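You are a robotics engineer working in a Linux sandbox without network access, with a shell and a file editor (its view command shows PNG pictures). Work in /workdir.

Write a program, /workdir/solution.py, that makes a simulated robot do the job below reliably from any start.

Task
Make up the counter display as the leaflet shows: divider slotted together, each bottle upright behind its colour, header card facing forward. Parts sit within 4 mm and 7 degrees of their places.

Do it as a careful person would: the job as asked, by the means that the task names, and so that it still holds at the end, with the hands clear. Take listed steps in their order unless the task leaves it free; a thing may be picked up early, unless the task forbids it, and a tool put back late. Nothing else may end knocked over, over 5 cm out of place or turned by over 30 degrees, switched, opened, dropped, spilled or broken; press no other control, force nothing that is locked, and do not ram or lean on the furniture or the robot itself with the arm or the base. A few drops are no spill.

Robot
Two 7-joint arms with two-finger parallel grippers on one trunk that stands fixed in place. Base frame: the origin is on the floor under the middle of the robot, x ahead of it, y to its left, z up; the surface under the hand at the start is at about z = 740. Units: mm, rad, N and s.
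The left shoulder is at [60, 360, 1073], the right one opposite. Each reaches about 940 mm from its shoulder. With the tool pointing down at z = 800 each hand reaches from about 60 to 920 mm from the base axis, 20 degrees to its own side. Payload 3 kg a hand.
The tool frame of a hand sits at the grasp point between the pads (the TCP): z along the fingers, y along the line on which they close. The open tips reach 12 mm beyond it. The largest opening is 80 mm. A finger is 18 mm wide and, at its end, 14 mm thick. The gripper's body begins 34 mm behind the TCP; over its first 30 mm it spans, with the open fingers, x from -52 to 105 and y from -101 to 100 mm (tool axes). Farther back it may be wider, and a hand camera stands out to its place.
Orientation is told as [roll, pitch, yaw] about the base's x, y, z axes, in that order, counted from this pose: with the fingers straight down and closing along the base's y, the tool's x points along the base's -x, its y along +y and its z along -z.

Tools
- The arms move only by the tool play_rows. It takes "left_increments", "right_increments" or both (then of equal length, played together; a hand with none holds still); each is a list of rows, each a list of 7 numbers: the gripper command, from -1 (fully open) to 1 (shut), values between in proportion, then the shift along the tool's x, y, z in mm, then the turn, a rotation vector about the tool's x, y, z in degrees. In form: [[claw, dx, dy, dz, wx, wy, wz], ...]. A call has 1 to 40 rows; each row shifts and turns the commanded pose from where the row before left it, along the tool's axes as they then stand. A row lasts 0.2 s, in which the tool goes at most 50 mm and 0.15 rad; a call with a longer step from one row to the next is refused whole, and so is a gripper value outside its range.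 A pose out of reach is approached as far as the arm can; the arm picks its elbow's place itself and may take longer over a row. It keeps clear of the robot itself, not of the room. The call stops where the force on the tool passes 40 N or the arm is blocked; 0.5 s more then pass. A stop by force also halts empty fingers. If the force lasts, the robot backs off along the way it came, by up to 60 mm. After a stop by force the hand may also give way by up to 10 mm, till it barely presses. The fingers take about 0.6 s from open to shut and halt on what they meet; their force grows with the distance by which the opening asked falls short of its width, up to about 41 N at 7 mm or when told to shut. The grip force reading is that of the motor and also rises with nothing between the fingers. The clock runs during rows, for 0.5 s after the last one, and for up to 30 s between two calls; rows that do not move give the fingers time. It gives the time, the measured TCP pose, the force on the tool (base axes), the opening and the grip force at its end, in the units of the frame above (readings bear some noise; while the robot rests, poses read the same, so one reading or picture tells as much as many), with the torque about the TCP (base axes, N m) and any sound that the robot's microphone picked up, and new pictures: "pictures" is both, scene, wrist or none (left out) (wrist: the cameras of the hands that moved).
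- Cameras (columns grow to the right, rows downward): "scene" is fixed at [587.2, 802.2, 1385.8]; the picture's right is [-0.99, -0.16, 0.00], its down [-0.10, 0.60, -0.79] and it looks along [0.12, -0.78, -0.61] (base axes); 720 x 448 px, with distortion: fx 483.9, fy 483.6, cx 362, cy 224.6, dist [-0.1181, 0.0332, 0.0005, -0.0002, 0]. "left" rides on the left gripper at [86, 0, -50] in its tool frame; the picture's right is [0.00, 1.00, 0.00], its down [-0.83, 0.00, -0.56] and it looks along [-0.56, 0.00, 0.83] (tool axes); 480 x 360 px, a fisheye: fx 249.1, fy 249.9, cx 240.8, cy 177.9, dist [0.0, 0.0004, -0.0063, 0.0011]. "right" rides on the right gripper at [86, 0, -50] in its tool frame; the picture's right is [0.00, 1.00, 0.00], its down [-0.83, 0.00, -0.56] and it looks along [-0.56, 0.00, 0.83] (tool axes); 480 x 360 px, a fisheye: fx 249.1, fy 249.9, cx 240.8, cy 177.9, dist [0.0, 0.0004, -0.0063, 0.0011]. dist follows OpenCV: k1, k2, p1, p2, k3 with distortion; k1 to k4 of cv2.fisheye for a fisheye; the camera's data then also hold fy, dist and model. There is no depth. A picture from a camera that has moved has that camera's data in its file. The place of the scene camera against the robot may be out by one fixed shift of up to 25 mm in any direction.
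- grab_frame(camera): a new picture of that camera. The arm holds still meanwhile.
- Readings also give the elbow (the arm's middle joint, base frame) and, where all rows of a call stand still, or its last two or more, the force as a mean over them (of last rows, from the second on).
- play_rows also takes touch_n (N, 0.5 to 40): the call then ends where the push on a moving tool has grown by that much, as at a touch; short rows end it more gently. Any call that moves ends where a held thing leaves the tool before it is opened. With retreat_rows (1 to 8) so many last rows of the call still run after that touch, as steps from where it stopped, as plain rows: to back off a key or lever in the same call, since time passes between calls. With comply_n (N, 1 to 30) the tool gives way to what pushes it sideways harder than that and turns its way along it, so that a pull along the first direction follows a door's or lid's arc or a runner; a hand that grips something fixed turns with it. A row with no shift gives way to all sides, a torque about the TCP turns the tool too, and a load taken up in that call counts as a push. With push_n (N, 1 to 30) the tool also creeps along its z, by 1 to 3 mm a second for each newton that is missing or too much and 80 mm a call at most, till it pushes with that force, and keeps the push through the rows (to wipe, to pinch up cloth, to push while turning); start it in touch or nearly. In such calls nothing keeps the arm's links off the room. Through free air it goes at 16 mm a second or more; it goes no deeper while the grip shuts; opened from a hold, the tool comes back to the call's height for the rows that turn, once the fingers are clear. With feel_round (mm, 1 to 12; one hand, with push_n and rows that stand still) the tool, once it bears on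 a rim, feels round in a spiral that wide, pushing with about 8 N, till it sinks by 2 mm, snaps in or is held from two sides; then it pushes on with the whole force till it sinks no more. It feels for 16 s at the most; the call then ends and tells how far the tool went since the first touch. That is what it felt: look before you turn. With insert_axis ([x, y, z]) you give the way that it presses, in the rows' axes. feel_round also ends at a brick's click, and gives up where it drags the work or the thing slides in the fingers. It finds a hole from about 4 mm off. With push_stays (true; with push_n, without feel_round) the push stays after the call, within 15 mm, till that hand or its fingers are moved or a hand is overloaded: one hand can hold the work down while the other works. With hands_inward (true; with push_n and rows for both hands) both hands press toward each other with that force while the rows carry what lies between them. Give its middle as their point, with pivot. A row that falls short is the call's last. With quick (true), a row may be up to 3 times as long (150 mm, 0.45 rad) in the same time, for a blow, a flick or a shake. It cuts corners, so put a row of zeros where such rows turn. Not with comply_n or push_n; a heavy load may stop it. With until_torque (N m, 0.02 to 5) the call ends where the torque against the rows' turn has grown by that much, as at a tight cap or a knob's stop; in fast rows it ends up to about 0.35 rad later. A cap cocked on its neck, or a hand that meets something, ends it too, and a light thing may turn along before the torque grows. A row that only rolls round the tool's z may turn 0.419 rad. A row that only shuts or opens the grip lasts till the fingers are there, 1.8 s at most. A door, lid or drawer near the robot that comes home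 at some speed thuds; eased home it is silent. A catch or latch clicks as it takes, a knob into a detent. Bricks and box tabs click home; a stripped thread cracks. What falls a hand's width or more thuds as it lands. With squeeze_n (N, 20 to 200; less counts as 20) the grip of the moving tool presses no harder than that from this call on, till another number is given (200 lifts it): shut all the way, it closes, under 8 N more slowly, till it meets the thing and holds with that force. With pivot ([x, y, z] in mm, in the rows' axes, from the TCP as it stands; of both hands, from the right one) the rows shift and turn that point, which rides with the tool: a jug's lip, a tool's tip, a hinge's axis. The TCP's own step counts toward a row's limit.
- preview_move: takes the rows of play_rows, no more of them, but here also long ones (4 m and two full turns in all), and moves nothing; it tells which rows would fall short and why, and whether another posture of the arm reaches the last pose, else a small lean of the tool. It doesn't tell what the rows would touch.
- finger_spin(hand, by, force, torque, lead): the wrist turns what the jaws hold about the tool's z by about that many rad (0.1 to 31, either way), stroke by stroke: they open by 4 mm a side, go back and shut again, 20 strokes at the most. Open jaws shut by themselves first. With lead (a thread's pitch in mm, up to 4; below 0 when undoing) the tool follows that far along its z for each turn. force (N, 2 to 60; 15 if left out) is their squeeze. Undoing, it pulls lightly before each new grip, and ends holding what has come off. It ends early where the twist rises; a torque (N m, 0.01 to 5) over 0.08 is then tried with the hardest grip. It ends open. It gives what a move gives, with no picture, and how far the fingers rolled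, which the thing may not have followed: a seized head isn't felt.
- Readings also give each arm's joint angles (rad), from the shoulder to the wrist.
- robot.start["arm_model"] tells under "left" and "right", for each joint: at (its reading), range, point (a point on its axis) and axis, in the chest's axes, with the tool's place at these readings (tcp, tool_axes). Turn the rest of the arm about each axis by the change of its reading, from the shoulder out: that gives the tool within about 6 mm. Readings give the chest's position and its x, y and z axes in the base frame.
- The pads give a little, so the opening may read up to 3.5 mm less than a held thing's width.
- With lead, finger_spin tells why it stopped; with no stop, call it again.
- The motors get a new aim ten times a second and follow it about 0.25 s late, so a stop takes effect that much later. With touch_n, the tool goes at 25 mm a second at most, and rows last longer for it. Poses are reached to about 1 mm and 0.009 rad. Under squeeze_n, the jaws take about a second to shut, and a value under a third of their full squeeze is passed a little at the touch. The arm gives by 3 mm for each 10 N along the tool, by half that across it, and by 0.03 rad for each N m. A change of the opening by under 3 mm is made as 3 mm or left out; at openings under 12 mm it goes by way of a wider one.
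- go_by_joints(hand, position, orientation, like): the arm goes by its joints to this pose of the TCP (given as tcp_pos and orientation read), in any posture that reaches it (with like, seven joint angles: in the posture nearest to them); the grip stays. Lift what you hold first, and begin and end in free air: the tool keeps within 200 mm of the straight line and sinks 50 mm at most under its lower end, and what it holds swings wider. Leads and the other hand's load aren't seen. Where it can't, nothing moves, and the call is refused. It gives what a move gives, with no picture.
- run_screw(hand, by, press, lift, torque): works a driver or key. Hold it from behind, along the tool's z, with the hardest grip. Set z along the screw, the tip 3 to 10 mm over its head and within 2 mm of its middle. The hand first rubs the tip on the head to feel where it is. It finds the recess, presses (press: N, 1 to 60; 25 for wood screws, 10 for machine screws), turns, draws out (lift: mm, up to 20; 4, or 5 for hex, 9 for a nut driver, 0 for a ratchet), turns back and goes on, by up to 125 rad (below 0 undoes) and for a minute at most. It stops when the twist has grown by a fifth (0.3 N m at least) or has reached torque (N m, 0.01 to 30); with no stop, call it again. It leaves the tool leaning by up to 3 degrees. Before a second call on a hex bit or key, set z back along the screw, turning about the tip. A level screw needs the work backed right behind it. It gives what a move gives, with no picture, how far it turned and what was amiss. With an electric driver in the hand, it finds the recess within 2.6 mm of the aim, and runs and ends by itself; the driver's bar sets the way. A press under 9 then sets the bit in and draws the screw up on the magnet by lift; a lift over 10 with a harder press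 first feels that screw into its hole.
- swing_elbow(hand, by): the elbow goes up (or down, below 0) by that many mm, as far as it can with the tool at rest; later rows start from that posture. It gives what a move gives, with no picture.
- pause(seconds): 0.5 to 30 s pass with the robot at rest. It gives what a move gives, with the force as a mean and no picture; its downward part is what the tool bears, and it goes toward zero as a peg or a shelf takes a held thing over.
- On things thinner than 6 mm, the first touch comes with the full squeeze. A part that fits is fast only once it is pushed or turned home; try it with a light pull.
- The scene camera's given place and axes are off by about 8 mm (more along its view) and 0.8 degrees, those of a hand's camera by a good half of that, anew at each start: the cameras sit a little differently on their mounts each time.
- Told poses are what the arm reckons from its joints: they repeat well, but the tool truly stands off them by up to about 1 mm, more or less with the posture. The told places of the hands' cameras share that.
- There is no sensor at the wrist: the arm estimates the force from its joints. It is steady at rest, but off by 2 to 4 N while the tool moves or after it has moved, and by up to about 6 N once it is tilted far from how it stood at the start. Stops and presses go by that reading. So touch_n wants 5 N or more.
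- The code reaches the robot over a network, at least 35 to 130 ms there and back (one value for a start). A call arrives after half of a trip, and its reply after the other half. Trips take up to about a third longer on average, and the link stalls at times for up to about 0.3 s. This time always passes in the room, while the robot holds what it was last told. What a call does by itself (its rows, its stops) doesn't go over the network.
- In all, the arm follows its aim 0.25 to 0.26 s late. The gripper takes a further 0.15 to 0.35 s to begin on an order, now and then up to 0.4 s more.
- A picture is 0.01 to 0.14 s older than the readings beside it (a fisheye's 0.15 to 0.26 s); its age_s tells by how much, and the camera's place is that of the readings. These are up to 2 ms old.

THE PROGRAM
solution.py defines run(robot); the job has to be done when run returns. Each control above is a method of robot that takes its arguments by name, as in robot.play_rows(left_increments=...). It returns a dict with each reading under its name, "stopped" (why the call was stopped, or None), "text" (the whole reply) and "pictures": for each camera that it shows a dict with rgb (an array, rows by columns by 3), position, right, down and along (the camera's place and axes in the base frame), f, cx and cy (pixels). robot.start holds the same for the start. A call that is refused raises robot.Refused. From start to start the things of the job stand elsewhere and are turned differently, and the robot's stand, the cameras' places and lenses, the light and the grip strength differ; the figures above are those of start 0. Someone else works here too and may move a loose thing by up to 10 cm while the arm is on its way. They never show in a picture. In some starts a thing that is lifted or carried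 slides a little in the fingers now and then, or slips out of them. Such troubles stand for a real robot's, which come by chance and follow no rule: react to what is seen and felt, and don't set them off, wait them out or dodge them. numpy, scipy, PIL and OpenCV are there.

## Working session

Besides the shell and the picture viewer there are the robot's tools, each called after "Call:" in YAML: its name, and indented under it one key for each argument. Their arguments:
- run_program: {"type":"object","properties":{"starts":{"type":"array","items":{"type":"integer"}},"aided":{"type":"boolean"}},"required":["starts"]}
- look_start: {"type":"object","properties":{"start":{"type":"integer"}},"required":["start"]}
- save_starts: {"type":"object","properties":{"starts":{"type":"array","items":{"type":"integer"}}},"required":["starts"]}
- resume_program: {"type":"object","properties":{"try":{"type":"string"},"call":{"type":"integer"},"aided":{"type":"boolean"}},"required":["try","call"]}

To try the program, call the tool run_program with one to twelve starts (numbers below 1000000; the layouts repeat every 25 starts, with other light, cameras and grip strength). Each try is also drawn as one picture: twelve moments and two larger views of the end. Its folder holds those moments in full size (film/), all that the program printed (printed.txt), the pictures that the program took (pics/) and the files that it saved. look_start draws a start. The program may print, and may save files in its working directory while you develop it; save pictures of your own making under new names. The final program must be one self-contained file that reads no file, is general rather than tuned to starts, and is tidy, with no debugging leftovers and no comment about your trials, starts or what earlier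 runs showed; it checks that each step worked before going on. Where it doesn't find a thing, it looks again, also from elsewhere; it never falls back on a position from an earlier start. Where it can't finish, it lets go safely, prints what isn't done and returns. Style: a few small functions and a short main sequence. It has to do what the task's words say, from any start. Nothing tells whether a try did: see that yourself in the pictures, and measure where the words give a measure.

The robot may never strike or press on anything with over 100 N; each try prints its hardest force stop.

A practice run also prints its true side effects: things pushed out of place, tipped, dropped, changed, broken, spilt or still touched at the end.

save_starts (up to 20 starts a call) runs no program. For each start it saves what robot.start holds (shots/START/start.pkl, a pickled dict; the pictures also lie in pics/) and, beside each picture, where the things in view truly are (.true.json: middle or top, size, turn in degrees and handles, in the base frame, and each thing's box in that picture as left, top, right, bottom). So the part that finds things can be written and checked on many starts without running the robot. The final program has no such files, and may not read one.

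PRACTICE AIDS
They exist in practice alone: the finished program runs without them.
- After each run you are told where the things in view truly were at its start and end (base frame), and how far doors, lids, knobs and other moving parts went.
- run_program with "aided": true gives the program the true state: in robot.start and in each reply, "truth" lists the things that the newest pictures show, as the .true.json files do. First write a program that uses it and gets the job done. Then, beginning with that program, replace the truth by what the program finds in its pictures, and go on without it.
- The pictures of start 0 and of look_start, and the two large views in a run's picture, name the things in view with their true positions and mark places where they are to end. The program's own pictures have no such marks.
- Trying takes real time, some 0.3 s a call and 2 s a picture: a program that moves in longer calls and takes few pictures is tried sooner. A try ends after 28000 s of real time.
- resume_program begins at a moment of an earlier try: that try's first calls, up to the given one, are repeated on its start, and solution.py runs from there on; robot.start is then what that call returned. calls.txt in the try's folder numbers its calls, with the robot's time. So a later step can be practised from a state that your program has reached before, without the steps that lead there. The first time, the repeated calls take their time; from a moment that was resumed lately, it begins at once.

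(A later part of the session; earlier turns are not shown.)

```bash
cd /workdir && cat src/p3_vision.py
```

```text
# ---------------------------------------------------------------- seeing

TABLE_GREEN = 0.893, 1.161, 0.949
HUES = {'table': (-0.095, 0.02), 'white': (0.0, 0.015), 'brown': (0.085, 0.13), 'orange': (0.10, 0.235),
        'pink': (0.13, 0.02), 'purple': (0.10, -0.11), 'blue': (-0.13, -0.18)}


def hue_of(rgb):
    red, green, blue = np.moveaxis(rgb, -1, 0)
    return np.stack([red - green, (red + green) / 2 - blue], -1) / (red + green + blue + 20)[..., None]


def white_balance(rgb):
    """The gains that take a camera's colour cast out of its pictures, going by the green of the table."""
    pixels = cv2.GaussianBlur(np.float32(rgb), (0, 0), 1.5).reshape(-1, 3)
    redness, yellowness = hue_of(pixels).T
    green = pixels[(redness < -0.03) & (yellowness > -0.06) & (pixels[:, 1] > 0.7 * np.median(pixels[:, 1]))]
    return np.float32(TABLE_GREEN / np.median(green / green.mean(1, keepdims=True), axis=0))


class View:
    """A picture of a hand's fisheye camera, with the camera's corrected pose and colours."""

    def __init__(self, picture, mount, gains, blockers):
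        self.lens = picture
        self.told = np.eye(4)
        self.told[:3] = np.transpose([picture[key] for key in ('right', 'down', 'along', 'position')])
        self.camera = self.told @ mount
        self.blockers = blockers
        self.rgb = picture['rgb'] * gains
        self.smooth = cv2.GaussianBlur(self.rgb, (0, 0), 0.6)
        hues = hue_of(self.smooth)
        self.warmth = np.tanh((hues @ np.float32([1.5, 1]) - 0.04) / 0.2)
        nearest = np.linalg.norm(hues[:, :, None] - np.float32(list(HUES.values())), axis=3).argmin(2)
        self.masks = {name: np.float32(nearest == index) for index, name in enumerate(HUES)}
        self.masks['white'] *= self.smooth.mean(2) > 0.75 * np.median(self.smooth)
        self.masks['yellow'], self.masks['orange'] = self.masks['orange'], self.masks['orange'] + self.masks['brown']
        self.unexplained = np.ones_like(self.warmth)

    def project(self, points, camera=None):
        x, y, z = apply(inverse(self.camera if camera is None else camera), points).T
        radius = np.hypot(x, y) + 1e-9
        angle = np.arctan2(radius, z)
        scale = angle * np.polyval([*self.lens['dist'][::-1], 1], np.minimum(angle, 1.3) ** 2) / radius
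        return np.c_[self.lens['cx'] + self.lens['f'] * x * scale, self.lens['cy'] + self.lens['fy'] * y * scale]

    def in_frame(self, pixels):
        rows, columns = self.rgb.shape[:2]
        inside = ((pixels > 4) & (pixels < (columns - 5, rows - 5))).all(1)
        return inside & (np.linalg.norm(pixels - (columns / 2, rows / 2), axis=1) < 0.53 * columns)

    def sees(self, points, blockers=()):
        seen = self.in_frame(self.project(points))
        for shape, place in (*self.blockers, *blockers):
            local = inverse(place)
            seen[seen] = ~shape.hides(apply(local, self.camera[:3, 3]), apply(local, points[seen]), 0.7)
        return seen

    def share(self, colour, points):
        """How many of these points, of those in the picture, show this colour (0 to 1)."""
        points = points[self.sees(points)]
        return float(sample(self.masks[colour], self.project(points)[None]).mean()) if len(points) else 0.0

    def erase(self, shape, place):
        """Leaves a thing that has been found out of later searches, so that it isn't taken for another."""
        hull = cv2.convexHull(np.int32(self.project(apply(place, shape.points)).clip(-999, 999)))
        cv2.fillConvexPoly(self.unexplained, hull, 0)
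        cv2.polylines(self.unexplained, [hull], True, 0, 5)

    def outline(self, shape, place, blockers=()):
        """The points of the shape's edges that this view shows and their directions, in the shape's frame."""
        points, tangents = shape.outline(apply(inverse(place), self.camera[:3, 3]))
        seen = self.sees(apply(place, points), blockers)
        return points[seen], tangents[seen]


def sample(image, pixels):
    pixels = pixels.astype(np.float32)
    return cv2.remap(image, pixels[..., 0], pixels[..., 1], cv2.INTER_LINEAR, borderMode=cv2.BORDER_REPLICATE)


def silhouette(view, shape, place, points, tangents):
    """Those edge points that have the shape on one side only, directed so that it is always the same side."""
    eye = apply(inverse(place), view.camera[:3, 3])
    side = np.cross(tangents, points - eye)
    side *= 0.5 / (np.linalg.norm(side, axis=1, keepdims=True) + 1e-9)
    left, right = (shape.hides(eye, eye + 9 * (points + sign * side - eye)) for sign in (1, -1))
    return points[left != right], (tangents * np.where(left, -1, 1)[:, None])[left != right]


def edge_profiles(view, shape, place, free, blockers, width, by_colour):
    """Edge strength across each visible edge point, how far each free number moves it across, and its direction.

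    With by_colour, only the border between a yellow or brown shape and its background counts.
    """
    points, tangents = view.outline(shape, place, blockers)
    if by_colour:
        points, tangents = silhouette(view, shape, place, points, tangents)
    if len(points) < 12:
        return None
    pixels = view.project(apply(place, points))
    along = view.project(apply(place, points + tangents)) - pixels
    normals = along[:, ::-1] * (1, -1) / (np.linalg.norm(along, axis=1, keepdims=True) + 1e-9)
    nudges = [view.project(apply(shifted(place, [axis], 0.1), points)) for axis in free]
    slopes = np.transpose([((nudged - pixels) * normals).sum(1) / 0.1 for nudged in nudges])
    across = pixels[:, None] + np.arange(-width - 0.5, width + 0.6, 0.25)[:, None] * normals[:, None]
    if by_colour:
        warmth = sample(view.warmth, across)
        contrast = np.maximum(warmth[:, :-4] - warmth[:, 4:], 0)
    else:
        colours = sample(view.smooth, across)
        change = uniform_filter1d(colours[:, 4:] - colours[:, :-4], 3, axis=0)
        contrast = np.linalg.norm(change, axis=2) / (np.linalg.norm(colours[:, 2:-2], axis=2) + 40)
    return contrast / (contrast + 0.1), slopes, tangents


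def shifted(place, axes, amounts):
    change = np.zeros(6)
    change[list(axes)] = amounts
    return place @ pose(*change)


def search_edges(view, shape, place, spans, blockers=(), by_colour=False):
    """The pose within the spans (a dict by axis) at which the shape's edges lie best on those of the picture."""
    width = 30
    found = edge_profiles(view, shape, place, spans, blockers, width, by_colour)
    if found is None:
        return place
    strength, slopes, _ = (each[::1 + len(found[0]) // 250] for each in found)
    strength = strength - uniform_filter1d(strength, 29, axis=1)
    limits = np.array(list(spans.values()), float)
    steps = np.maximum(1 / (np.percentile(np.abs(slopes), 80, axis=0) + 1e-6), limits / 14)
    trials = grid(*(np.arange(-count, count + 1) for count in limits // steps)) * steps
    columns = np.clip(np.rint((trials @ slopes.T + width) * 4).astype(int), 0, 8 * width)
    return shifted(place, spans, trials[strength[np.arange(len(slopes)), columns].sum(1).argmax()])


def fit(view, shape, place, free, blockers=(), by_colour=False):
    """Fits the free numbers of the pose to the picture. Gives the pose and the share of edges that match."""
    for tolerance in (8, 6, 4, 2, 1) if by_colour else (1.2, 0.9, 0.7, 0.5, 0.5):
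        width = int(2 + 2 * tolerance)
        found = edge_profiles(view, shape, place, free, blockers, width, by_colour)
        if found is None:
            return place, 0.0
        strength, slopes, _ = found
        offsets = np.arange(1 - 4 * width, 4 * width) / 4
        before, here, after = strength[:, :-2], strength[:, 1:-1], strength[:, 2:]
        appeal = here * (here >= before) * (here > after) * np.exp(-0.5 * (offsets / (2 * tolerance)) ** 2)
        best = np.arange(len(here)), appeal.argmax(1)
        error = offsets[best[1]] + ((after - before) / (8 * (2 * here - before - after) + 1e-9))[best].clip(-0.2, 0.2)
        weighted = slopes.T * appeal[best] / (1 + (error / tolerance) ** 2)
        place = shifted(place, free, np.linalg.solve(weighted @ slopes + 0.02 * np.eye(len(free)), weighted @ error))
    return place, float(np.mean((np.abs(error) < 0.9) & (appeal[best] > 0.15)))


def best(results):
    """Of several (pose, quality) pairs, the one of the highest quality."""
    return max(results, key=lambda result: result[1])


def agreement(view, shape, place, blockers):
    """How well the picture bears out a yellow or brown thing at this pose, along its worse direction (0 to 1)."""
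    shares = []
    for by_colour in (False, True):
        found = edge_profiles(view, shape, place, [X], blockers, 4, by_colour)
        if found is None:
            return 0.0
        strength, _, tangents = found
        near, far = strength[:, 11:22].max(1), strength.max(1) * 0.8 if by_colour else strength[:, [10, 22]].mean(1)
        matched = near > np.maximum(far, 0.2)
        shares.append(min((matched[along].sum() + 2) / (along.sum() + 4) for along in np.abs(tangents.T[:2]) > 0.9))
    return float(np.mean(shares))


def calibrate(sightings, box):
    """The camera's mounting error and the box's pose that best explain the sightings, and the mean misfit in pixels.

    A sighting is a view, points of the box and the pixels at which that view shows them.
    """
    def misfit(guess):
        mount, place = pose(*guess[:6]), pose(*guess[6:8], TABLE, yaw=guess[8])
        errors = [view.project(apply(place, points), view.told @ mount) - pixels for view, points, pixels in sightings]
        return np.r_[np.concatenate(errors).ravel(), guess[:3] * 0.4, guess[3:6] * 4]

    result = least_squares(misfit, np.r_[np.zeros(6), numbers(box)[[X, Y, YAW]]], loss='cauchy', f_scale=0.5)
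    return pose(*result.x[:6]), pose(*result.x[6:8], TABLE, yaw=result.x[8]), float(np.abs(result.fun).mean())


class CardSearch:
    """Finds a card in any pose: where the views show an even face in its colours, edges round it and other colours beyond.

    The poses are those of the card's middle.
    """

    def __init__(self, views, shape):
        self.views, self.shape, self.half_size = views, shape, shape.high.max(0) * (1, 0, 0.5)
        self.random, self.maps = np.random.default_rng(0), []
        for view in views:
            colours = np.dstack([view.masks[colour] for colour in ('brown', 'yellow', 'white')])
            slope = np.linalg.norm(np.gradient(view.smooth, axis=(0, 1)), axis=(0, 3)) / (view.smooth.mean(2) + 20)
            evidence = np.dstack([np.where(colours, 0.3 + 0.7 * view.unexplained[..., None], -1), slope / (slope + 0.1)])
            in_frame = view.in_frame(grid(*map(np.arange, slope.shape))[:, ::-1]).reshape(*slope.shape, 1)
            self.maps.append(cv2.GaussianBlur(np.float32(evidence * in_frame), (0, 0), 0.8))

    def pattern(self, margin):
        """Points of the card, and the weight of each map at each, as seen from the back and from the front."""
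        face = grid(np.linspace(-1, 1, 7), [0], (-1, -0.5, 0, 0.75, 1) if self.shape is HEADER else (-1, 0, 1))
        rim = np.r_[grid(np.linspace(-0.8, 0.8, 5), [0], (-1, 1)), grid((-1, 1), [0], np.linspace(-0.7, 0.7, 3))]
        points = np.r_[face * (self.half_size - margin), rim * (self.half_size + margin), rim * self.half_size]
        counts = len(face), len(rim), len(rim)
        for_colour, for_edge = (np.repeat(np.divide(each, counts), counts) for each in ((1, -0.5, 0), (-0.8, 0, 0.8)))
        printed = (self.shape is HEADER) * np.where(points[:, 2] < 25, 1, 2)
        return points, np.array([np.c_[np.eye(3)[colours] * for_colour[:, None], for_edge] for colours in (0 * printed, printed)])

    def scores(self, places, margin):
        local, weights = self.pattern(margin)
        points, total = local @ places[:, :3, :3].swapaxes(1, 2) + places[:, None, :3, 3], 0
        for view, evidence in zip(self.views, self.maps):
            shows_front = ((places[:, :3, 3] - view.camera[:3, 3]) * places[:, :3, 1]).sum(1) > 0
            seen = sample(evidence, view.project(points.reshape(-1, 3)).reshape(len(places), -1, 2))
            total += (seen * weights[shows_front.astype(int)]).sum((1, 2))
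        return total / len(self.views) - np.maximum(TABLE - margin - points[..., 2].min(1), 0) / 50

    def climb(self, places, margins):
        """The best pose that ever smaller random changes of these lead to, and its score."""
        for margin in margins:
            places = places[self.scores(places, margin).argsort()[-3 * margin ** 2:]]
            for _ in range(30):
                trials = np.repeat(places, 8, 0)
                steps = self.random.normal(size=(len(trials), 6)) * self.random.uniform(0, margin, (len(trials), 1))
                steps[::8] = 0
                trials[:, :3, 3] += steps[:, :3]
                trials[:, :3, :3] = trials[:, :3, :3] @ Rotation.from_rotvec(steps[:, 3:] / self.half_size[[2, 0, 0]]).as_matrix()
                places = trials[self.scores(trials, margin).reshape(-1, 8).argmax(1) + np.arange(0, len(trials), 8)]
        return best(zip(places, self.scores(places, margins[-1])))

    def around(self, point, radius):
        """The card's best pose within this distance of a point, and its score."""
        middles = grid(*(np.linspace(each - radius, each + radius, 42) for each in point[:2]), TABLE + np.arange(2, 130, 9))
        shown = sum(sample(evidence, view.project(middles)[None])[0, :, :1 + (self.shape is HEADER)].max(1)
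                    for view, evidence in zip(self.views, self.maps))
        places = np.tile(np.eye(4), (30000, 1, 1))
        places[:, :3, 3] = self.random.choice(middles[shown.argsort()[-1000:]], len(places))
        places[:, :3, :3] = Rotation.random(len(places), self.random).as_matrix()
        middle, score = self.climb(places, (9, 6, 4, 2))
        return middle @ pose(z=-self.half_size[2]), score


class Plan:
    """The colours that the views show over a patch of the table, as maps by colour and height."""

    def __init__(self, views, low, high, step):
        self.views, self.step = views, step
        self.xs, self.ys = (np.arange(a, b, step) for a, b in zip(low, high))
        self.pixels, self.voices, self.maps = {}, {}, {}

    def layer(self, colour, height):
        if height not in self.pixels:
            points = grid(self.xs, self.ys, [TABLE + height])
            self.pixels[height] = [view.project(points).reshape(len(self.xs), -1, 2) for view in self.views]
            self.voices[height] = np.array([sample(view.unexplained, pixels) * view.sees(points).reshape(len(self.xs), -1)
                                            for view, pixels in zip(self.views, self.pixels[height])])
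        if (colour, height) not in self.maps:
            voices = self.voices[height]
            votes = voices * [sample(view.masks['table' if colour == 'clear' else colour], pixels)
                              for view, pixels in zip(self.views, self.pixels[height])]
            self.maps[colour, height] = (np.maximum(votes.max(0), 0.7 - voices.sum(0)) if colour == 'clear' else
                                         votes.sum(0) / np.maximum(voices.sum(0), min(len(self.views), 1.5)))
        return self.maps[colour, height]

    def scores(self, pattern, yaw):
        """How well the pattern, a list of (colour, weight, points at one height), fits at each place."""
        total = 0
        for colour, weight, points in pattern:
            cells = np.rint(apply(pose(yaw=yaw), points)[:, :2] / self.step).astype(int)
            half = np.abs(cells).max()
            kernel = np.zeros((2 * half + 1, 2 * half + 1), np.float32)
            np.add.at(kernel, tuple((cells + half).T), weight / len(cells))
            total += cv2.filter2D(self.layer(colour, points[0, 2]), -1, kernel, borderType=cv2.BORDER_CONSTANT)
        margin = int(30 / self.step)
        return np.pad(total[margin:-margin, margin:-margin], margin)

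    def best(self, pattern, yaws):
        """The pose on the table at which the pattern fits best, and its score."""
        scores = np.array([self.scores(pattern, yaw) for yaw in yaws])
        turn, row, column = np.unravel_index(scores.argmax(), scores.shape)
        return pose(self.xs[row], self.ys[column], TABLE, yaw=yaws[turn]), float(scores.max())

    def around(self, points, radius):
        return KDTree(points[:, :2]).query(grid(self.xs, self.ys))[0].reshape(len(self.xs), -1) < radius

    def bottles(self, yaws, misses):
        """The bottles on the patch that stand or lie at these yaws, as (colour, pose), the clearest first.

        Poses at which a closer look has found none count less.
        """
        kinds = [(colour, standing_pattern(colour), 0, pose()) for colour in BOTTLE_COLOURS]
        kinds += [(colour, lying_pattern(colour), yaw, LYING) for colour in BOTTLE_COLOURS for yaw in yaws]
        scores, found = np.array([self.scores(pattern, yaw) for _, pattern, yaw, _ in kinds]), []
        standing, lying = np.split(scores, [len(BOTTLE_COLOURS)])
        standing += np.where(standing > 1.08, 0.15, -0.15)
        for miss in misses:
            (standing if is_upright(miss) else lying)[:, self.around(apply(miss, [(0, 0, 57)]), 30)] -= 0.2
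        while scores.max() > 1:
            kind, row, column = np.unravel_index(scores.argmax(), scores.shape)
            colour, _, yaw, posture = kinds[kind]
            place = pose(self.xs[row], self.ys[column], TABLE, yaw=yaw) @ posture
            log('  seen', colour, apply(place, (0, 0, 57))[:2], yaw if posture is LYING else '', float(scores.max()))  #D
            found.append((colour, place))
            scores[:, self.around(apply(place, grid([0], [0], [15, 57, 90])), 38)] = 0
        return found

    def fixtures(self):
        """Points on the large things that hide the table in every view, such as the leaflet, which leans back."""
        hidden = cv2.medianBlur(np.uint8(self.layer('clear', 0) < 0.5), 7)
        hidden = cv2.morphologyEx(hidden, cv2.MORPH_OPEN, np.ones((55 // self.step, 115 // self.step), np.uint8))
        depth = (hidden * np.cumsum(hidden, 0) * self.step).ravel()
        return np.c_[grid(self.xs, self.ys), TABLE + 10 + 1.6 * depth][(depth > 0) & (depth < 160)][::3]
```

```bash
cd /workdir && cat src/p4*.py src/p5*.py
```

```text
# ---------------------------------------------------------------- moving

UPPER_ARM, FOREARM = 327, 393


class Unfinished(Exception):
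    """A step that could not be done."""


class Setback(Exception):
    """Something that calls for another attempt at a step."""


class Arm:
    """One arm with its gripper, its camera and what it holds."""

    def __init__(self, robot, side):
        self.robot, self.side, self.other = robot, side, None
        self.outward = 1 if side == 'left' else -1
        self.shoulder = np.array([60, 360 * self.outward, 1073])
        self.aside = pose(400, 500 * self.outward, 1060)
        self.mount, self.gains = np.eye(4), white_balance(robot.start['pictures'][side]['rgb'])
        self.claw = -1.0
        self.load = self.in_hand = None
        self.glances = itertools.cycle((0, 30, -30))
        self.read(robot.start)
        self.aim = self.pose

    def read(self, reply):
        self.pose = pose(*reply[self.side + '_tcp_pos'], *np.degrees(reply[self.side + '_orientation']))
        self.gap = reply[self.side + '_finger_gap']
        self.is_blocked = bool(reply.get('stopped')) or np.linalg.norm(reply[self.side + '_ft_force']) > 15

    def bearing(self, hands):
        return np.degrees(np.arctan2(hands[..., 1, 3] - self.shoulder[1], hands[..., 0, 3] - self.shoulder[0]))

    def twist(self, hands):
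        """How far the wrist is turned from the middle of its range at these hand poses."""
        return wrap(heading(hands) - self.bearing(hands) + 45 * self.outward)

    def wrist(self, hands):
        """Where the forearm ends at these hand poses: behind the hand and off its axis, toward the shoulder."""
        axis = hands[..., :3, 2]
        to_shoulder = self.shoulder - hands[..., :3, 3]
        radial = to_shoulder - (to_shoulder * axis).sum(-1, keepdims=True) * axis
        return hands[..., :3, 3] + 207 * axis + 88 * radial / np.linalg.norm(radial, axis=-1, keepdims=True)

    def bend(self, hands):
        """How far the hand points inward of the forearm at these poses, with the elbow on top."""
        x, y, z = np.moveaxis(self.wrist(hands) - self.shoulder, -1, 0)
        level, direct = np.hypot(x, y), np.sqrt(x * x + y * y + z * z)
        at_wrist = np.arccos(np.minimum((direct ** 2 + FOREARM ** 2 - UPPER_ARM ** 2) / (2 * direct * FOREARM), 1))
        lean = np.arctan2(-(hands[..., 0, 2] * x + hands[..., 1, 2] * y) / level, hands[..., 2, 2])
        return 78 + np.degrees(np.arctan2(z, level) - at_wrist - lean)

    def strain(self, hands, margin=0):
        """How far these hand poses lie beyond the arm's comfortable reach, twist and bend (0 where they don't)."""
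        stretch = np.linalg.norm(self.wrist(hands) - self.shoulder, axis=-1)
        excesses = stretch + margin - 700, np.abs(self.twist(hands)) - 155, -28 - self.bend(hands)
        return np.maximum(excesses, 0).sum(0)

    def within_reach(self, hand):
        """The nearest pose to this one that the arm takes comfortably."""
        hand = hand.copy()
        for _ in range(150):
            twist = self.twist(hand)
            hand[:3, :3] = pose(yaw=np.clip(twist, -154, 154) - twist)[:3, :3] @ hand[:3, :3]
            if np.linalg.norm(self.wrist(hand) - self.shoulder) <= 700:
                break
            hand[:2, 3] += (self.shoulder[:2] - hand[:2, 3]) * 0.004
        return hand

    def way(self, start, end, step):
        """Poses from start to end, with the wrist turning the way round that its range allows."""
        def parts(hand):
            lean = Rotation.from_matrix((hand @ pose(yaw=-heading(hand)))[:3, :3]).as_rotvec(degrees=True)
            return np.r_[hand[:3, 3], lean[:2], self.twist(hand) + self.bearing(hand) - 45 * self.outward]

        def whole(x, y, z, about_x, about_y, yaw):
            lean = Rotation.from_rotvec([about_x, about_y, 0], degrees=True).as_matrix()
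            hand = pose(x, y, z, yaw=yaw)
            hand[:3, :3] = lean @ hand[:3, :3]
            return hand

        first, last = parts(start), parts(end)
        count = max(np.linalg.norm((last - first)[:3]) / step, np.abs(last - first)[3:].sum() / min(8, step / 2), 1)
        return [whole(*each) for each in np.linspace(first, last, int(np.ceil(count)) + 1)[1:]]

    def is_at(self, hand):
        return np.abs(numbers(inverse(hand) @ self.pose) * (1, 1, 1, 3, 3, 3)).max() < 3.5

    def move(self, *targets, step=40, **options):
        """Moves through the targets in straight lines. Tells whether it got there without a stop."""
        path = [self.aim]
        for target in targets:
            path += self.way(path[-1], target, step)
        for first in range(0, len(path) - 1, 40):
            piece, rows = path[first:first + 41], []
            for before, after in zip(piece, piece[1:]):
                change = inverse(before) @ after
                turn = Rotation.from_matrix(change[:3, :3]).as_rotvec(degrees=True)
                rows.append([self.claw, *(np.r_[change[:3, 3], turn] * (-1, 1, -1, -1, 1, -1)).tolist()])
            reply = self.robot.play_rows(**{self.side + '_increments': rows}, **options)
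            self.read(reply)
            error = numbers(inverse(piece[-1]) @ self.pose)
            astray = bool(reply['stopped']) or not self.is_at(piece[-1])
            self.aim = self.pose if astray else piece[-1] @ pose(*0.25 * error)
            log(' ', self.side[0], numbers(piece[-1]), 'e', error, 'g', self.gap, 'F', reply[self.side + '_ft_force'], reply['stopped'] or ('ASTRAY' if astray else ''))  #D
            if self.load and self.claw == 1 and self.gap < 0.8:
                self.load = None
                raise Setback(f'something slipped out of the {self.side} hand')
            if astray:
                return False
        return True

    def go(self, *targets, step=40):
        """A move through free air, which has to arrive."""
        if not self.move(*targets, step=step):
            nearest = np.argmin([apart(target, self.pose) for target in targets])
            if self.is_blocked or not self.move(*targets[nearest:], step=step):
                raise Setback(f'the {self.side} arm is held up')

    def open(self, gap, **options):
        if self.claw != 1 - gap / 40:
            self.claw = 1 - gap / 40
            self.move(self.aim, **options)

    def rise(self, height, step=40):
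        if self.aim[2, 3] < height - 2:
            self.go(self.within_reach(at_height(self.aim, height)), step=step)

    def get_ready(self, gap):
        """Opens the empty hand so far, once it is above everything on the table."""
        self.rise(990)
        self.open(gap)

    def is_near(self, target):
        """Whether the target lies just about straight above or below the hand."""
        offset = np.abs(target - self.aim)
        return offset[:2, 3].max() < 8 and offset[:3, :3].max() < 0.1

    def swing(self, hand):
        """Goes by the joints to a pose high over the table, so that the elbow comes back to its place on top."""
        posture = -self.outward * self.bearing(hand), 20, 0, 105, 0, 70, self.outward * self.twist(hand) - 45
        with contextlib.suppress(self.robot.Refused):
            self.read(self.robot.go_by_joints(hand=self.side, position=hand[:3, 3].tolist(),
                                              orientation=np.radians(numbers(hand)[3:]).tolist(),
                                              like=np.radians(posture).tolist()))
            self.aim = self.pose
        log(' ', self.side[0], 'swing', numbers(hand), 'e', numbers(inverse(hand) @ self.pose), '' if self.is_at(hand) else 'MISSED')  #D
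        if not self.is_at(hand):
            self.go(hand)

    def travel(self, target):
        """Goes up, over everything on the table, and down to the target, with the other arm out of the way."""
        if target is not self.aside:
            self.other.park()
        height, step = 1035 if self.load is HEADER else 990, 30 if self.load else 40
        above = self.within_reach(at_height(target, max(height, target[2, 3])))
        if not self.is_near(target):
            self.rise(height, step)
            if self.load:
                self.go(above, step=step)
            else:
                self.swing(above)
        if not self.is_at(target):
            self.go(target, step=step)

    def park(self):
        if apart(self.pose, self.aside) > 10:
            self.travel(self.aside)

    def look(self):
        self.robot.pause(seconds=0.5)
        picture = self.robot.grab_frame(camera=self.side)['pictures'][self.side]
        return View(picture, self.mount, self.gains, [(hand_in_view(self.gap), self.pose)])

    def carried(self):
        return [(self.load, self.pose @ self.in_hand)] if self.load else []

    def holding(self, place):
        """The hand pose at which the load has this pose."""
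        return place @ inverse(self.in_hand)


# ---------------------------------------------------------------- what is where

class Holder:
    """The box or the stand: its pose, and the poses in its frame of the parts that are in it."""

    def __init__(self, name, shape, pattern):
        self.name, self.shape, self.pattern = name, shape, pattern
        self.place = self.home = self.settled = None
        self.parts, self.shifted = {}, False

    def contents(self, but=None):
        return [(CARDS.get(name, BOTTLE), self.place @ local) for name, local in self.parts.items() if name != but]

    def things(self, but=None):
        return [(self.shape, self.place)] * (self is not but) + self.contents(but)


class Bottle:
    def __init__(self, colour, place):
        self.colour, self.place = colour, place

    def middle(self):
        return self.place @ pose(z=57)


class Scene:
    """What is known of the table."""

    def __init__(self):
        self.box, self.stand = Holder('box', BOX, BOX_PATTERN), Holder('stand', STAND, STAND_PATTERN)
        self.slots = {name: pose(0, y, 8) for name, y in zip(CARDS, SLOTS)}
        self.stand.parts = dict(self.slots)
        self.bottles, self.misses, self.handled, self.homes = [], [], set(), {}
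        self.labels, self.spots, self.fixtures = None, None, np.empty((0, 3))
        self.bounds = (280, -640), (1060, 660)

    def missing(self, colour):
        """How many bottles of this colour are neither in the box nor known to be on the table."""
        known = [self.labels[cell[1]] for cell in self.box.parts if cell not in CARDS]
        known += [bottle.colour for bottle in self.bottles]
        return (len(ROWS) if colour in COLOURS else 1) - known.count(colour)

    def loose(self, but=None):
        return [(BOTTLE, bottle.place) for bottle in self.bottles if bottle is not but]

    def things(self, but=None):
        """Everything as (shape, pose) pairs, but for one holder, part or bottle."""
        return self.box.things(but) + self.stand.things(but) + self.loose(but)

    def obstacles(self, but=None):
        return np.r_[cloud(self.things(but)), self.fixtures]


def cloud(things):
    """Points that stand for these (shape, pose) pairs as obstacles."""
    return np.concatenate([np.empty((0, 3)), *(apply(place, shape.points[::1 if shape is BOTTLE else 5])
                                               for shape, place in things)])


def crowding(room, places, obstacles):
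    """How deep the obstacle points reach into the room at each of these poses."""
    centres = places[..., :2, 3].reshape(-1, 2)
    near = obstacles[((obstacles[:, :2] > centres.min(0) - 190) & (obstacles[:, :2] < centres.max(0) + 190)).all(1)]
    local = (near - places[..., None, :3, 3]) @ places[..., :3, :3]
    return room.depth(local).max(-1, initial=0)


def trouble(arm, hands, obstacles, lift=0, margin=0):
    """0 for hand poses that the arm reaches, also that much higher, without touching anything."""
    hands = np.asarray(hands)
    low_enough = obstacles[obstacles[:, 2] > hands[..., 2, 3].min() - 45]
    wrist_room = np.linalg.norm(low_enough - arm.wrist(hands)[..., None, :], axis=-1).min(-1, initial=200)
    return (np.maximum(arm.strain(hands, margin), arm.strain(pose(z=lift) @ hands, margin))
            + crowding(HAND_ROOM, hands, low_enough) + np.maximum(70 * (2 - hands[..., 2, 2]) - wrist_room, 0))


def facing(arm, place):
    """This place, turned along the arm's bearing."""
    return pose(*place[:3, 3], yaw=arm.bearing(place))


def low_way(arm, scene, target):
    """Hand poses that take the load to above the target, rising no sooner and no higher than the things in its way ask."""
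    obstacles, room, height = scene.obstacles(), LOAD_ROOMS[arm.load], arm.aim[2, 3]
    level, way = np.array([arm.aim, *arm.way(arm.aim, at_height(target, height), 25)]), []
    for index in range(1, len(level)):
        for needed in np.arange(height, 1090, 8):
            ahead = np.array([at_height(hand, needed) for hand in level[index - 1:index + 2]])
            loads = ahead @ arm.in_hand
            if (min(apply(load, room.points)[:, 2].min() for load in loads) > TABLE - 6
                    and crowding(HAND_ROOM, ahead, obstacles).max() == crowding(room, loads, obstacles).max() == 0):
                break
        if index == len(level) - 1:
            needed = max(needed, target[2, 3])
        if needed > height + 1:
            way += [at_height(level[index - 1], each) for each in (height, needed)[index == 1:]]
            height = needed
    return [arm.within_reach(hand) for hand in (*way, at_height(level[-1], height))]


def open_spot(arm, scene):
    """A pose for the held card on the nearest open table, and one from which the other hand's camera faces it there."""
    helper, shape, obstacles = arm.other, arm.load, scene.obstacles()
    lane = np.array([pose(x, 0, 32) for x in (-shape.half_length, 0, shape.half_length)])
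    room = np.minimum(KDTree(obstacles[:, :2]).query(scene.spots)[0], scene.spots[:, 0] - scene.spots[0, 0] + 80)
    lack = shape.half_length + 60 - room
    costs = np.linalg.norm(scene.spots - (arm.aim @ arm.in_hand)[:2, 3], axis=1) + 6 * np.maximum(lack, 0)
    for spot in scene.spots[costs.argsort()]:
        sight = facing(helper, pose(*spot, TABLE))
        place, eye = sight @ pose(yaw=-100), sight @ pose(-250, 0, 260, pitch=-30)
        if helper.strain(eye) == 0 and trouble(arm, place @ lane, obstacles, 210).max() == 0:
            return place, eye
    raise Unfinished('there is no open spot that both arms reach')


def card_places(name):
    """The poses in the box that will do for this card."""
    return [PLACES[name]] if name == 'header' else [PLACES[name], PLACES[name] @ pose(yaw=180)]


def cell_places(row, column):
    """The poses of a bottle in a cell that put the fingers between its neighbours, the camera in front first."""
    return [pose(COLUMNS[column], ROWS[row], FLOOR, yaw=yaw) for yaw in (45, 135, -45, -135)]


def entries(shape, places):
    """For each of these poses in the box, the hand poses that put a thing there: at the end, and tipped on the way in."""
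    pitch = 4 * np.sign(GRIPS[shape][0, 3])
    stages = pose(), pose(z=30, pitch=pitch), pose(z=30, pitch=-pitch * (shape is SHORT))
    return np.array([[place @ stage @ GRIPS[shape] for stage in stages] for place in places])


def easiest(arm, scene, shape, places):
    """Of these poses in the box, the one at which the hand has the most reach and room."""
    obstacles = np.r_[cloud(scene.stand.things() + scene.loose()), scene.fixtures]
    troubles = trouble(arm, scene.box.place @ entries(shape, places), obstacles, 120).max(1)
    return places[(troubles + np.arange(len(places)) / 100).argmin()]


def jobs_at_box(scene, left, right):
    """For each arm, the hand poses in the box's frame that it still needs, as groups of equally good choices."""
    cards = [entries(CARDS[name], (card_places(name) * 2)[:2]) for name in CARDS if name not in scene.box.parts]
    cells = [entries(BOTTLE, cell_places(row, column)[:2])[:, :1] for row in (0, 1) for column in (0, 3)]
    return (left, np.array(cards)), (right, np.array(cells))


def between(start, end, count=7):
    first, last = numbers(start), numbers(end)
    last[YAW] = first[YAW] + wrap(last[YAW] - first[YAW])
    return np.array([pose(*each) for each in np.linspace(first, last, count)])


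WALL_GRIPS = [pose(x, y, z, yaw=yaw + turn) for turn in (0, 180) for x, y, z, yaw in (
    *((x, -49, 47, 0) for x in COLUMNS[[1, 2, 0, 3]]), *((x, y, 47, 90) for x in (-91, 91) for y in ROWS),
    *((x, 49, 63, 0) for x in COLUMNS))]


def box_drag(arms, start, end, obstacles):
    """An arm and a grip on a wall by which the box can be slid from start to end, or None."""
    way = between(start, end)
    squeezed = crowding(BOX_ROOM, way, obstacles)
    if squeezed.max() > squeezed[0] + 1:
        return None
    for grip, arm in itertools.product(WALL_GRIPS, arms):
        hands = way @ grip
        if np.ptp(arm.twist(hands)) < 180 and arm.strain(hands).max() == 0 and trouble(arm, hands, obstacles, 130).max() == 0:
            return arm, grip
    return None


def plan_box(scene, left, right, obstacles):
    """The least move of the box after which both arms have reach and room to fill it.

    Gives the trouble that remains, the box's pose, and the arm and grip that slide it there (none: it stays).
    """
    needs, free = jobs_at_box(scene, left, right), [arm for arm in (left, right) if not arm.load]
    start = scene.box.place
    x, y, _, _, _, yaw = numbers(start)
    front = cloud([(BOX, scene.box.home), (STAND, scene.stand.home), *scene.loose()])[:, 0].min() - 40

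    def remaining(box):
        return (sum(trouble(arm, box @ hands, obstacles, 120, 6).max(2).min(1).max() for arm, hands in needs)
                + max(front - apply(box, BOX.points[::20])[:, 0].min(), 0))

    best, least = (start, ()), remaining(start) - 4
    moves = grid(np.arange(-260, 21, 10), np.arange(-200, 201, 10), np.arange(-90, 91, 15))
    efforts = (np.hypot(*moves.T[:2]) + 0.8 * np.abs(moves[:, 2])) / 40
    for effort, (dx, dy, turn) in zip(np.sort(efforts), moves[efforts.argsort()]):
        if effort >= least:
            break
        if max(np.hypot(x + dx - arm.shoulder[0], y + dy - arm.shoulder[1]) for arm in (left, right)) > 800:
            continue
        box = pose(x + dx, y + dy, TABLE, yaw=yaw + turn)
        if effort + sum(arm.strain(box @ hands, 6).max(2).min(1).max() for arm, hands in needs) < least:
            cost = effort + remaining(box)
            if cost < least and (drag := box_drag(free, start, box, obstacles)):
                best, least = (box, drag), cost
    log('plan', numbers(best[0] @ inverse(pose(x, y, TABLE)))[5] - yaw, (best[0] - start)[:2, 3], remaining(best[0]))  #D
    return remaining(best[0]), *best


def plan_stand(stand, left):
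    """Where the stand has to be, drawn along its length, for the left arm to reach all that is in it."""
    grips = np.array([place @ GRIPS[HEADER] for place in (pose(0, SLOTS[4], 8), HEADER_ASIDE)])
    for pull in (0, *range(20, 220, 10)):
        place = stand.place @ pose(y=-pull)
        if left.strain(pose(z=120) @ place @ grips).max() <= (0 if pull else 5):
            break
    return place


def cap_grip(lean):
    """The hand on a bottle's cap, leaning so far from its axis, with the fingertips clear of the bottle's shoulder."""
    angle = np.radians(abs(lean))
    return pose(z=81.5 + 12 * np.cos(angle) + 9 * np.sin(angle), pitch=lean)


def bottle_grip(arm, place, obstacles):
    """The best hand pose for a bottle at this pose, and its drawback: 0 for the best kind of grip without trouble.

    A standing bottle is best taken from above; for a far one the hand leans toward the robot. A lying one is best
    taken aslant from its tip, since it can then be stood up at once, and else from above, leaning clear of its neighbours.
    """
    if is_upright(place):
        options = [(2 * (lean > 0) + lean / 100, facing(arm, place) @ pose(yaw=turn) @ cap_grip(lean))
                   for lean in range(0, 45, 5)
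                   for turn in ((180, 165, 195, 150, 210) if lean else (0, 30, -30, 60, -60, 90, -90))]
    else:
        aslant = pose(z=1.5) @ place @ cap_grip(-45)
        options = [(2 * (abs(arm.twist(aslant)) > 110), aslant)]
        for z, turn, roll, pitch in grid([50, 25, 90], [0, 180], [0, 18, -18], [0, 25]):
            hand = place @ pose(z=z, pitch=-90) @ pose(roll=roll, pitch=pitch, yaw=turn) @ pose(z=0.4 * abs(roll))
            options.append((1 + (abs(roll) + pitch) / 50, hand))
    drawbacks, hands = map(np.array, zip(*options))
    drawbacks = drawbacks + trouble(arm, hands, obstacles, 50, 0 if is_upright(place) else 20)
    return hands[drawbacks.argmin()], drawbacks.min()


def resting_places(arm, spot):
    """The poses on a spot that the load can be given: upright if the hold allows, else a bottle's tip toward the robot."""
    spot = facing(arm, pose(*spot, TABLE))
    if arm.in_hand[2, 2] > 0.5:
        return [spot @ pose(yaw=turn) for turn in (heading(arm.aim) - arm.bearing(arm.aim), 0, 180)]
    return [spot @ pose(yaw=turn) @ (LYING if arm.load is BOTTLE else FLAT) for turn in (180, 135, 225)]


def free_place(arm, scene, near, keep_from):
    """Where to put the load down, so that the hand has room now and the right hand easily takes a bottle later."""
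    obstacles, right = scene.obstacles(), min(arm, arm.other, key=lambda each: each.outward)
    footprints = KDTree(obstacles[:, :2])
    distances = np.array([np.linalg.norm(scene.spots - place[:2, 3], axis=1) for place in (near, *keep_from)])
    for spot in scene.spots[np.argsort(distances[0] + 6 * np.maximum(220 - distances[1:], 0).sum(0))]:
        for place in resting_places(arm, spot):
            if (footprints.query(apply(place, arm.load.points)[:, :2])[0].min() > 25
                    and trouble(arm, arm.holding(place), obstacles, 50) == 0
                    and (arm.load is not BOTTLE or bottle_grip(right, place, obstacles)[1] == 0)):
                return place
    raise Unfinished('there is no free spot on the table')
```

```bash
cd /workdir && cat src/p6*.py
```

```text
# ---------------------------------------------------------------- finding things

def over(arm, place, height, turn=0):
    """A pose from which the arm's camera looks down on this place."""
    return arm.within_reach(pose(*place[:2, 3], height, yaw=heading(place) + turn))


def locate(view, shape, place, blockers, free=ON_TABLE):
    """Fits a yellow or brown thing that stands near this pose. Gives the pose and how well its outline matches."""
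    place = search_edges(view, shape, place, {X: 14, Y: 14, YAW: 4}, blockers, by_colour=True)
    place, quality = fit(view, shape, place, free, blockers, by_colour=True)
    return fit(view, shape, place, free, blockers)[0], quality


def reach(arm, scene, hand):
    """Takes the hand to this pose, keeping what it carries low over the table."""
    if arm.load and not arm.is_near(hand):
        arm.other.park()
        arm.go(*low_way(arm, scene, hand), hand, step=25)
    else:
        arm.travel(hand)


def look_round(arm, *holders):
    """Views that cover the arm's half of the table, and the ground close round these holders."""
    views, turn = [], next(arm.glances)
    hands = [pose(x, y * arm.outward, 1080, yaw=turn) for x, y in ((480, 330), (720, 330), (720, 100), (480, 100))]
    hands += [over(arm, facing(arm, holder.place), 1060, turn + side) for holder in holders for side in (90, -90)]
    arm.get_ready(80)
    for hand in hands:
        arm.travel(hand)
        views.append(arm.look())
    return views


def whole_table(scene, views):
    return Plan(views, *scene.bounds, 5)


def erase(views, things):
    for view, thing in itertools.product(views, things):
        view.erase(*thing)


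def list_bottles(scene, views, yaws=()):
    """Notes the loose bottles that these views show, the clearest of each colour."""
    scene.bottles = []
    for colour, place in whole_table(scene, views).bottles(yaws, scene.misses):
        is_fixture = (np.linalg.norm(scene.fixtures[:, :2] - apply(place, (0, 0, 57))[:2], axis=1) < (12 if is_upright(place) else 40)).any()
        if scene.missing(colour) and not is_fixture:
            scene.bottles.append(Bottle(colour, place))


def survey(left, right, scene):
    """Finds the stand, the box and the bottles, and calibrates both cameras on the box."""
    views = {arm: look_round(arm) for arm in (left, right)}
    all_views = views[left] + views[right]
    for holder in (scene.stand, scene.box):
        holder.place, score = whole_table(scene, all_views).best(holder.pattern, np.arange(-180, 180, 4))
        log(holder.name, numbers(holder.place), score)  #D
        if score < 0.5:
            raise Setback(f'the {holder.name} is not in sight')
        erase(all_views, holder.things())
    list_bottles(scene, all_views)
    first, second = (calibrate_camera(arm, scene, views[arm]) for arm in (right, left))
    if abs(heading(inverse(first) @ second)) > 90:
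        raise Setback("the box's front can't be told from its back")
    list_bottles(scene, all_views)
    if len(scene.bottles) < 2:
        raise Setback('the bottles are not in sight')
    map_table(scene, all_views)
    search(left, scene, scene.stand)
    scene.box.home, scene.stand.home = scene.box.place, scene.stand.place
    scene.bounds = scene.spots[0] - 130, scene.spots[-1] + 130


def map_table(scene, views):
    """Notes the fixtures, the spots where things can be put down, and where the bottles that aren't needed belong."""
    places = np.array([place[:2, 3] for _, place in scene.things()])
    (front, right), (back, left) = places.min(0), places.max(0)
    fixtures = whole_table(scene, views).fixtures()
    scene.fixtures = fixtures[(fixtures[:, 0] > front + 100) & (BOX_ROOM.depth(apply(inverse(scene.box.place), fixtures)) < -25)]
    scene.spots = grid(np.arange(front, back, 15), np.arange(right - 160, left + 170, 15))
    scene.homes = {bottle.colour: bottle.place for bottle in scene.bottles if bottle.colour not in COLOURS}


def sight_box(views, box, blockers):
    """Fits the box in view after view, each time from what the earlier ones have shown.

    Gives the summed quality of the sightings, the camera's mounting error, the box's pose and the misfit.
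    """
    mount, misfit, sightings, qualities = np.eye(4), np.inf, {}, {}
    for view in views * 2:
        view.camera = view.told @ mount
        seen, qualities[view] = locate(view, BOX, box, blockers, range(6))
        points = view.outline(BOX, seen, blockers)[0][::4]
        sightings.pop(view, None)
        if qualities[view] > 0.8 and len(points) > 60:
            sightings[view] = view, points, view.project(apply(seen, points))
            mount, box, misfit = calibrate(list(sightings.values()), box)
    log('sight', np.array(list(qualities.values())), len(sightings))  #D
    return sum(qualities[view] for view in sightings), mount, box, misfit


def calibrate_camera(arm, scene, far_views):
    """Looks at the box from four sides to learn how the camera sits. Gives the box's pose, the right way round."""
    box, views = scene.box, []
    blockers = scene.things(but=box)
    for turn, side, height in ((100, 35, 890), (35, -35, 1040), (-35, 35, 890), (-100, -35, 1040)):
        hand = arm.within_reach(facing(arm, box.place) @ pose(z=height - TABLE, yaw=turn * arm.outward) @ pose(y=side))
        if crowding(HAND_ROOM, hand, cloud(blockers)) > 0:
            hand[2, 3] = 940
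        arm.travel(hand)
        views.append(arm.look())
    views = sorted(views, key=lambda view: -view.told[2, 3]) + far_views
    quality, mount, place, misfit = max((sight_box(views, box.place @ pose(yaw=turn), blockers) for turn in (0, 180)),
                                        key=lambda result: result[0])
    log('mount', numbers(mount), 'box', numbers(place), quality, misfit)  #D
    if quality < 4 or misfit > 1:
        raise Setback(f"the {arm.side} camera's pictures of the box don't agree")
    arm.mount, box.place = mount, place
    for view in views:
        view.camera = view.told @ mount
    return place


def measure(arm, scene, holder, view, place):
    """Where the view shows the box or the stand near this pose, and how sure that is."""
    holder.place, before = place, holder.place
    blockers = scene.things(but=holder) + arm.carried()
    holder.place = before
    place, _ = locate(view, holder.shape, place, blockers)
    return place, agreement(view, holder.shape, place, blockers)


def search(arm, scene, holder):
    """Looks for the box or the stand from high up, all round the place where it was last seen."""
    views, (x, y, _, _, _, yaw) = [], numbers(holder.place)
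    for turn in (0, 50, -50, 100, -100):
        arm.travel(over(arm, facing(arm, holder.place), 1060, turn))
        views.append(arm.look())
        views[-1].blockers += arm.carried()
        erase(views[-1:], [thing for other in (scene.box, scene.stand) if other is not holder for thing in other.things()])
        patch = Plan(views, (x - 260, y - 260), (x + 260, y + 260), 4)
        guesses = holder.place, patch.best(holder.pattern, yaw + np.arange(-45, 46, 3))[0]
        place, sureness = best(measure(arm, scene, holder, views[-1], guess) for guess in guesses)
        log('search', holder.name, numbers(place)[[0, 1, 5]], sureness)  #D
        if sureness > 0.65:
            holder.place = place
            return
    raise Unfinished(f'the {holder.name} is not in sight')


def confirm(arm, scene, holder, hand):
    """Goes to this hand pose and measures the box or the stand from there. Gives the view."""
    for doubt in (0.55, 0):
        reach(arm, scene, hand)
        view, expected = arm.look(), holder.place
        place, sureness = measure(arm, scene, holder, view, expected)
        log('confirm', holder.name, numbers(place)[[0, 1, 5]], 'moved', numbers(inverse(expected) @ place)[[0, 1, 5]], sureness)  #D
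        if sureness >= doubt and apart(place, expected) < 7:
            holder.place = place
            return view
        search(arm, scene, holder)
        if apart(holder.place, expected) > 5:
            break
    raise Setback(f'the {holder.name} is not where it was')


def find_card(arm, scene, holder, name, spot, turn, spans, least=0.45):
    """Measures a card in the box or the stand from above a spot in its frame. Tells whether it is there."""
    shape = CARDS[name]
    arm.get_ready(80)
    for glance in (0, 20, -20):
        hand = over(arm, holder.place @ holder.parts[name] @ spot, 1030 if shape is HEADER else 940, turn + glance)
        view, expected = confirm(arm, scene, holder, hand), holder.place @ holder.parts[name]
        blockers = scene.things(but=name)
        place, quality = fit(view, shape, search_edges(view, shape, expected, spans, blockers), sorted({Y, *spans}), blockers)
        log('find_card', name, numbers(inverse(holder.place) @ place), quality)  #D
        if quality > least:
            if abs((inverse(expected) @ place)[0, 3]) < 2.5:
                place = shifted(place, [X], -(inverse(expected) @ place)[0, 3])
            holder.parts[name] = inverse(holder.place) @ place
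            return True
    return False


def is_in_slot(arm, scene, name):
    """Looks whether a card stands in its slot, into which it may also have dropped back, and takes note of it."""
    stand, spot = scene.stand, pose(-20 if name == 'header' else 10, -15)
    span, least = (8, 0.45) if name in stand.parts else (22, 0.6)
    stand.parts.setdefault(name, scene.slots[name])
    if find_card(arm, scene, stand, name, spot, 45, {X: span, ROLL: 3}, least):
        scene.slots[name] = stand.parts[name]
    else:
        del stand.parts[name]
    return name in stand.parts


def find_fallen(arm, scene, name):
    """Looks for a strip that lies flat on the table. Gives it as a thing of its own, with its top toward -y."""
    shape = CARDS[name]
    corners = zip(apply(FLAT, shape.low), apply(FLAT, shape.high))
    strip = Holder(name, Blocks(*(np.transpose(pair).ravel() for pair in corners)), flat_pattern(shape))
    views = look_round(arm, scene.box, scene.stand)
    erase(views, scene.things())
    strip.place, score = whole_table(scene, views).best(strip.pattern, np.arange(0, 180, 5))
    log('fallen', numbers(strip.place), score)  #D
    if shape is HEADER or score < 0.5:
        raise Setback(f'the {name} was dropped and does not lie where it can be picked up')
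    view = confirm(arm, scene, strip, over(arm, facing(arm, strip.place), 900))
    log('sides', [fit(view, strip.shape, strip.place @ pose(yaw=turn), ON_TABLE, scene.things())[1] for turn in (0, 180)])  #D
    strip.place = best(fit(view, strip.shape, strip.place @ pose(yaw=turn), ON_TABLE, scene.things()) for turn in (0, 180))[0]
    return strip


def read_labels(arms, scene):
    """The colours on the box's front, from its -x end."""
    patches = [grid(x + np.arange(-12, 13, 3), [-51.5], np.arange(33, 42, 2)) for x in COLUMNS]
    hues = [np.empty((0, 2))] * len(patches)
    for turn in (0, 35, -35, 60, -60):
        hand = scene.box.place @ pose(y=-50, yaw=90 + turn) @ pose(-60, 0, 200)
        arm = min(arms, key=lambda arm: arm.strain(hand))
        view = confirm(arm, scene, scene.box, arm.within_reach(hand))
        for index, patch in enumerate(patches):
            points = apply(scene.box.place, patch)
            points = points[view.sees(points, scene.things())]
            if len(points):
                hues[index] = np.r_[hues[index], hue_of(sample(view.smooth, view.project(points)[None])[0])]
        if min(map(len, hues)) > 15:
            seen = [np.median(each, axis=0) for each in hues]
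            log('labels', np.array(seen).ravel() * 100)  #D
            return min(itertools.permutations(COLOURS),
                       key=lambda order: np.square(np.subtract(seen, [HUES[colour] for colour in order])).sum())
    raise Unfinished("the colours on the box can't be read")


def find_bottles(arm, scene):
    """Looks over the table anew for the loose bottles, with the other hand's camera too if one is missing."""
    views = []
    for each in (arm,) if arm.other.load else (arm, arm.other):
        views += look_round(each, scene.box)
        erase(views, scene.box.things() + scene.stand.things())
        list_bottles(scene, views, range(0, 360, 10))
        if not any(map(scene.missing, COLOURS)):
            break


def measure_standing(view, colour, place, blockers, span):
    """Where the view shows a bottle upright near this pose, and how well it matches (0 if the colour is another)."""
    for share in (1, 0.3):
        place = search_edges(view, BOTTLE, place, {X: share * span, Y: share * span}, blockers)
    place, quality = fit(view, BOTTLE, place, (X, Y), blockers)
    log('  bottle', colour, place[:2, 3], quality, view.share(colour, apply(place, ring(10, 88))))  #D
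    return place, quality * (view.share(colour, apply(place, ring(10, 88))) > 0.6)


def spot_bottle(view, colour, near, blockers):
    """Where the view shows a bottle round this place, upright or on its side, and how well its edges and colours match."""
    erase([view], blockers)
    patch, spans = Plan([view], near[:2, 3] - 130, near[:2, 3] + 130, 2), {Y: 4, Z: 10, ROLL: 4}
    standing, first_score = patch.best(standing_pattern(colour), [0])
    standing, first = measure_standing(view, colour, standing, blockers, 8)
    lying, second_score = patch.best(lying_pattern(colour), np.arange(0, 360, 4))
    lying, second = fit(view, BOTTLE, search_edges(view, BOTTLE, lying @ LYING, spans, blockers), list(spans), blockers)
    log('  spot', colour, 'up', standing[:2, 3], first_score, first, 'lying', apply(lying, (0, 0, 57))[:2], second_score, second)  #D
    return best([(standing, first + first_score), (lying, second + second_score)])


def measure_bottle(arm, scene, bottle):
    """Measures a loose bottle from where the hand is."""
    view, blockers = arm.look(), scene.things(but=bottle)
    if is_upright(bottle.place):
        place, quality = measure_standing(view, bottle.colour, bottle.place, blockers, 14)
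        if quality > 0.42:
            bottle.place = place
            return
    place, quality = spot_bottle(view, bottle.colour, bottle.middle(), blockers)
    if quality < 1.52:
        scene.misses.append(bottle.place)
        find_bottles(arm, scene)
        raise Setback(f'a {bottle.colour} bottle is not where it was')
    bottle.place = place


def find_bottle(arm, scene, bottle):
    arm.get_ready(48)
    arm.travel(over(arm, facing(arm, bottle.middle()), 930, 30 * (len(scene.misses) % 2)))
    measure_bottle(arm, scene, bottle)


def is_filled(arm, scene, cell):
    """Looks whether a bottle of the right colour stands in this cell, and takes note of it."""
    box = scene.box
    local = box.parts.setdefault(cell, easiest(arm, scene, BOTTLE, cell_places(*cell)))
    arm.open(48)
    for height in (45, 100):
        view = confirm(arm, scene, box, box.place @ local @ GRIPS[BOTTLE] @ pose(z=height))
        place, quality = measure_standing(view, scene.labels[cell[1]], box.place @ local, scene.things(but=cell), 4)
        if quality > 0.35 and apart(place, box.place @ local) < 5:
            return True
    del box.parts[cell]
    return False
```

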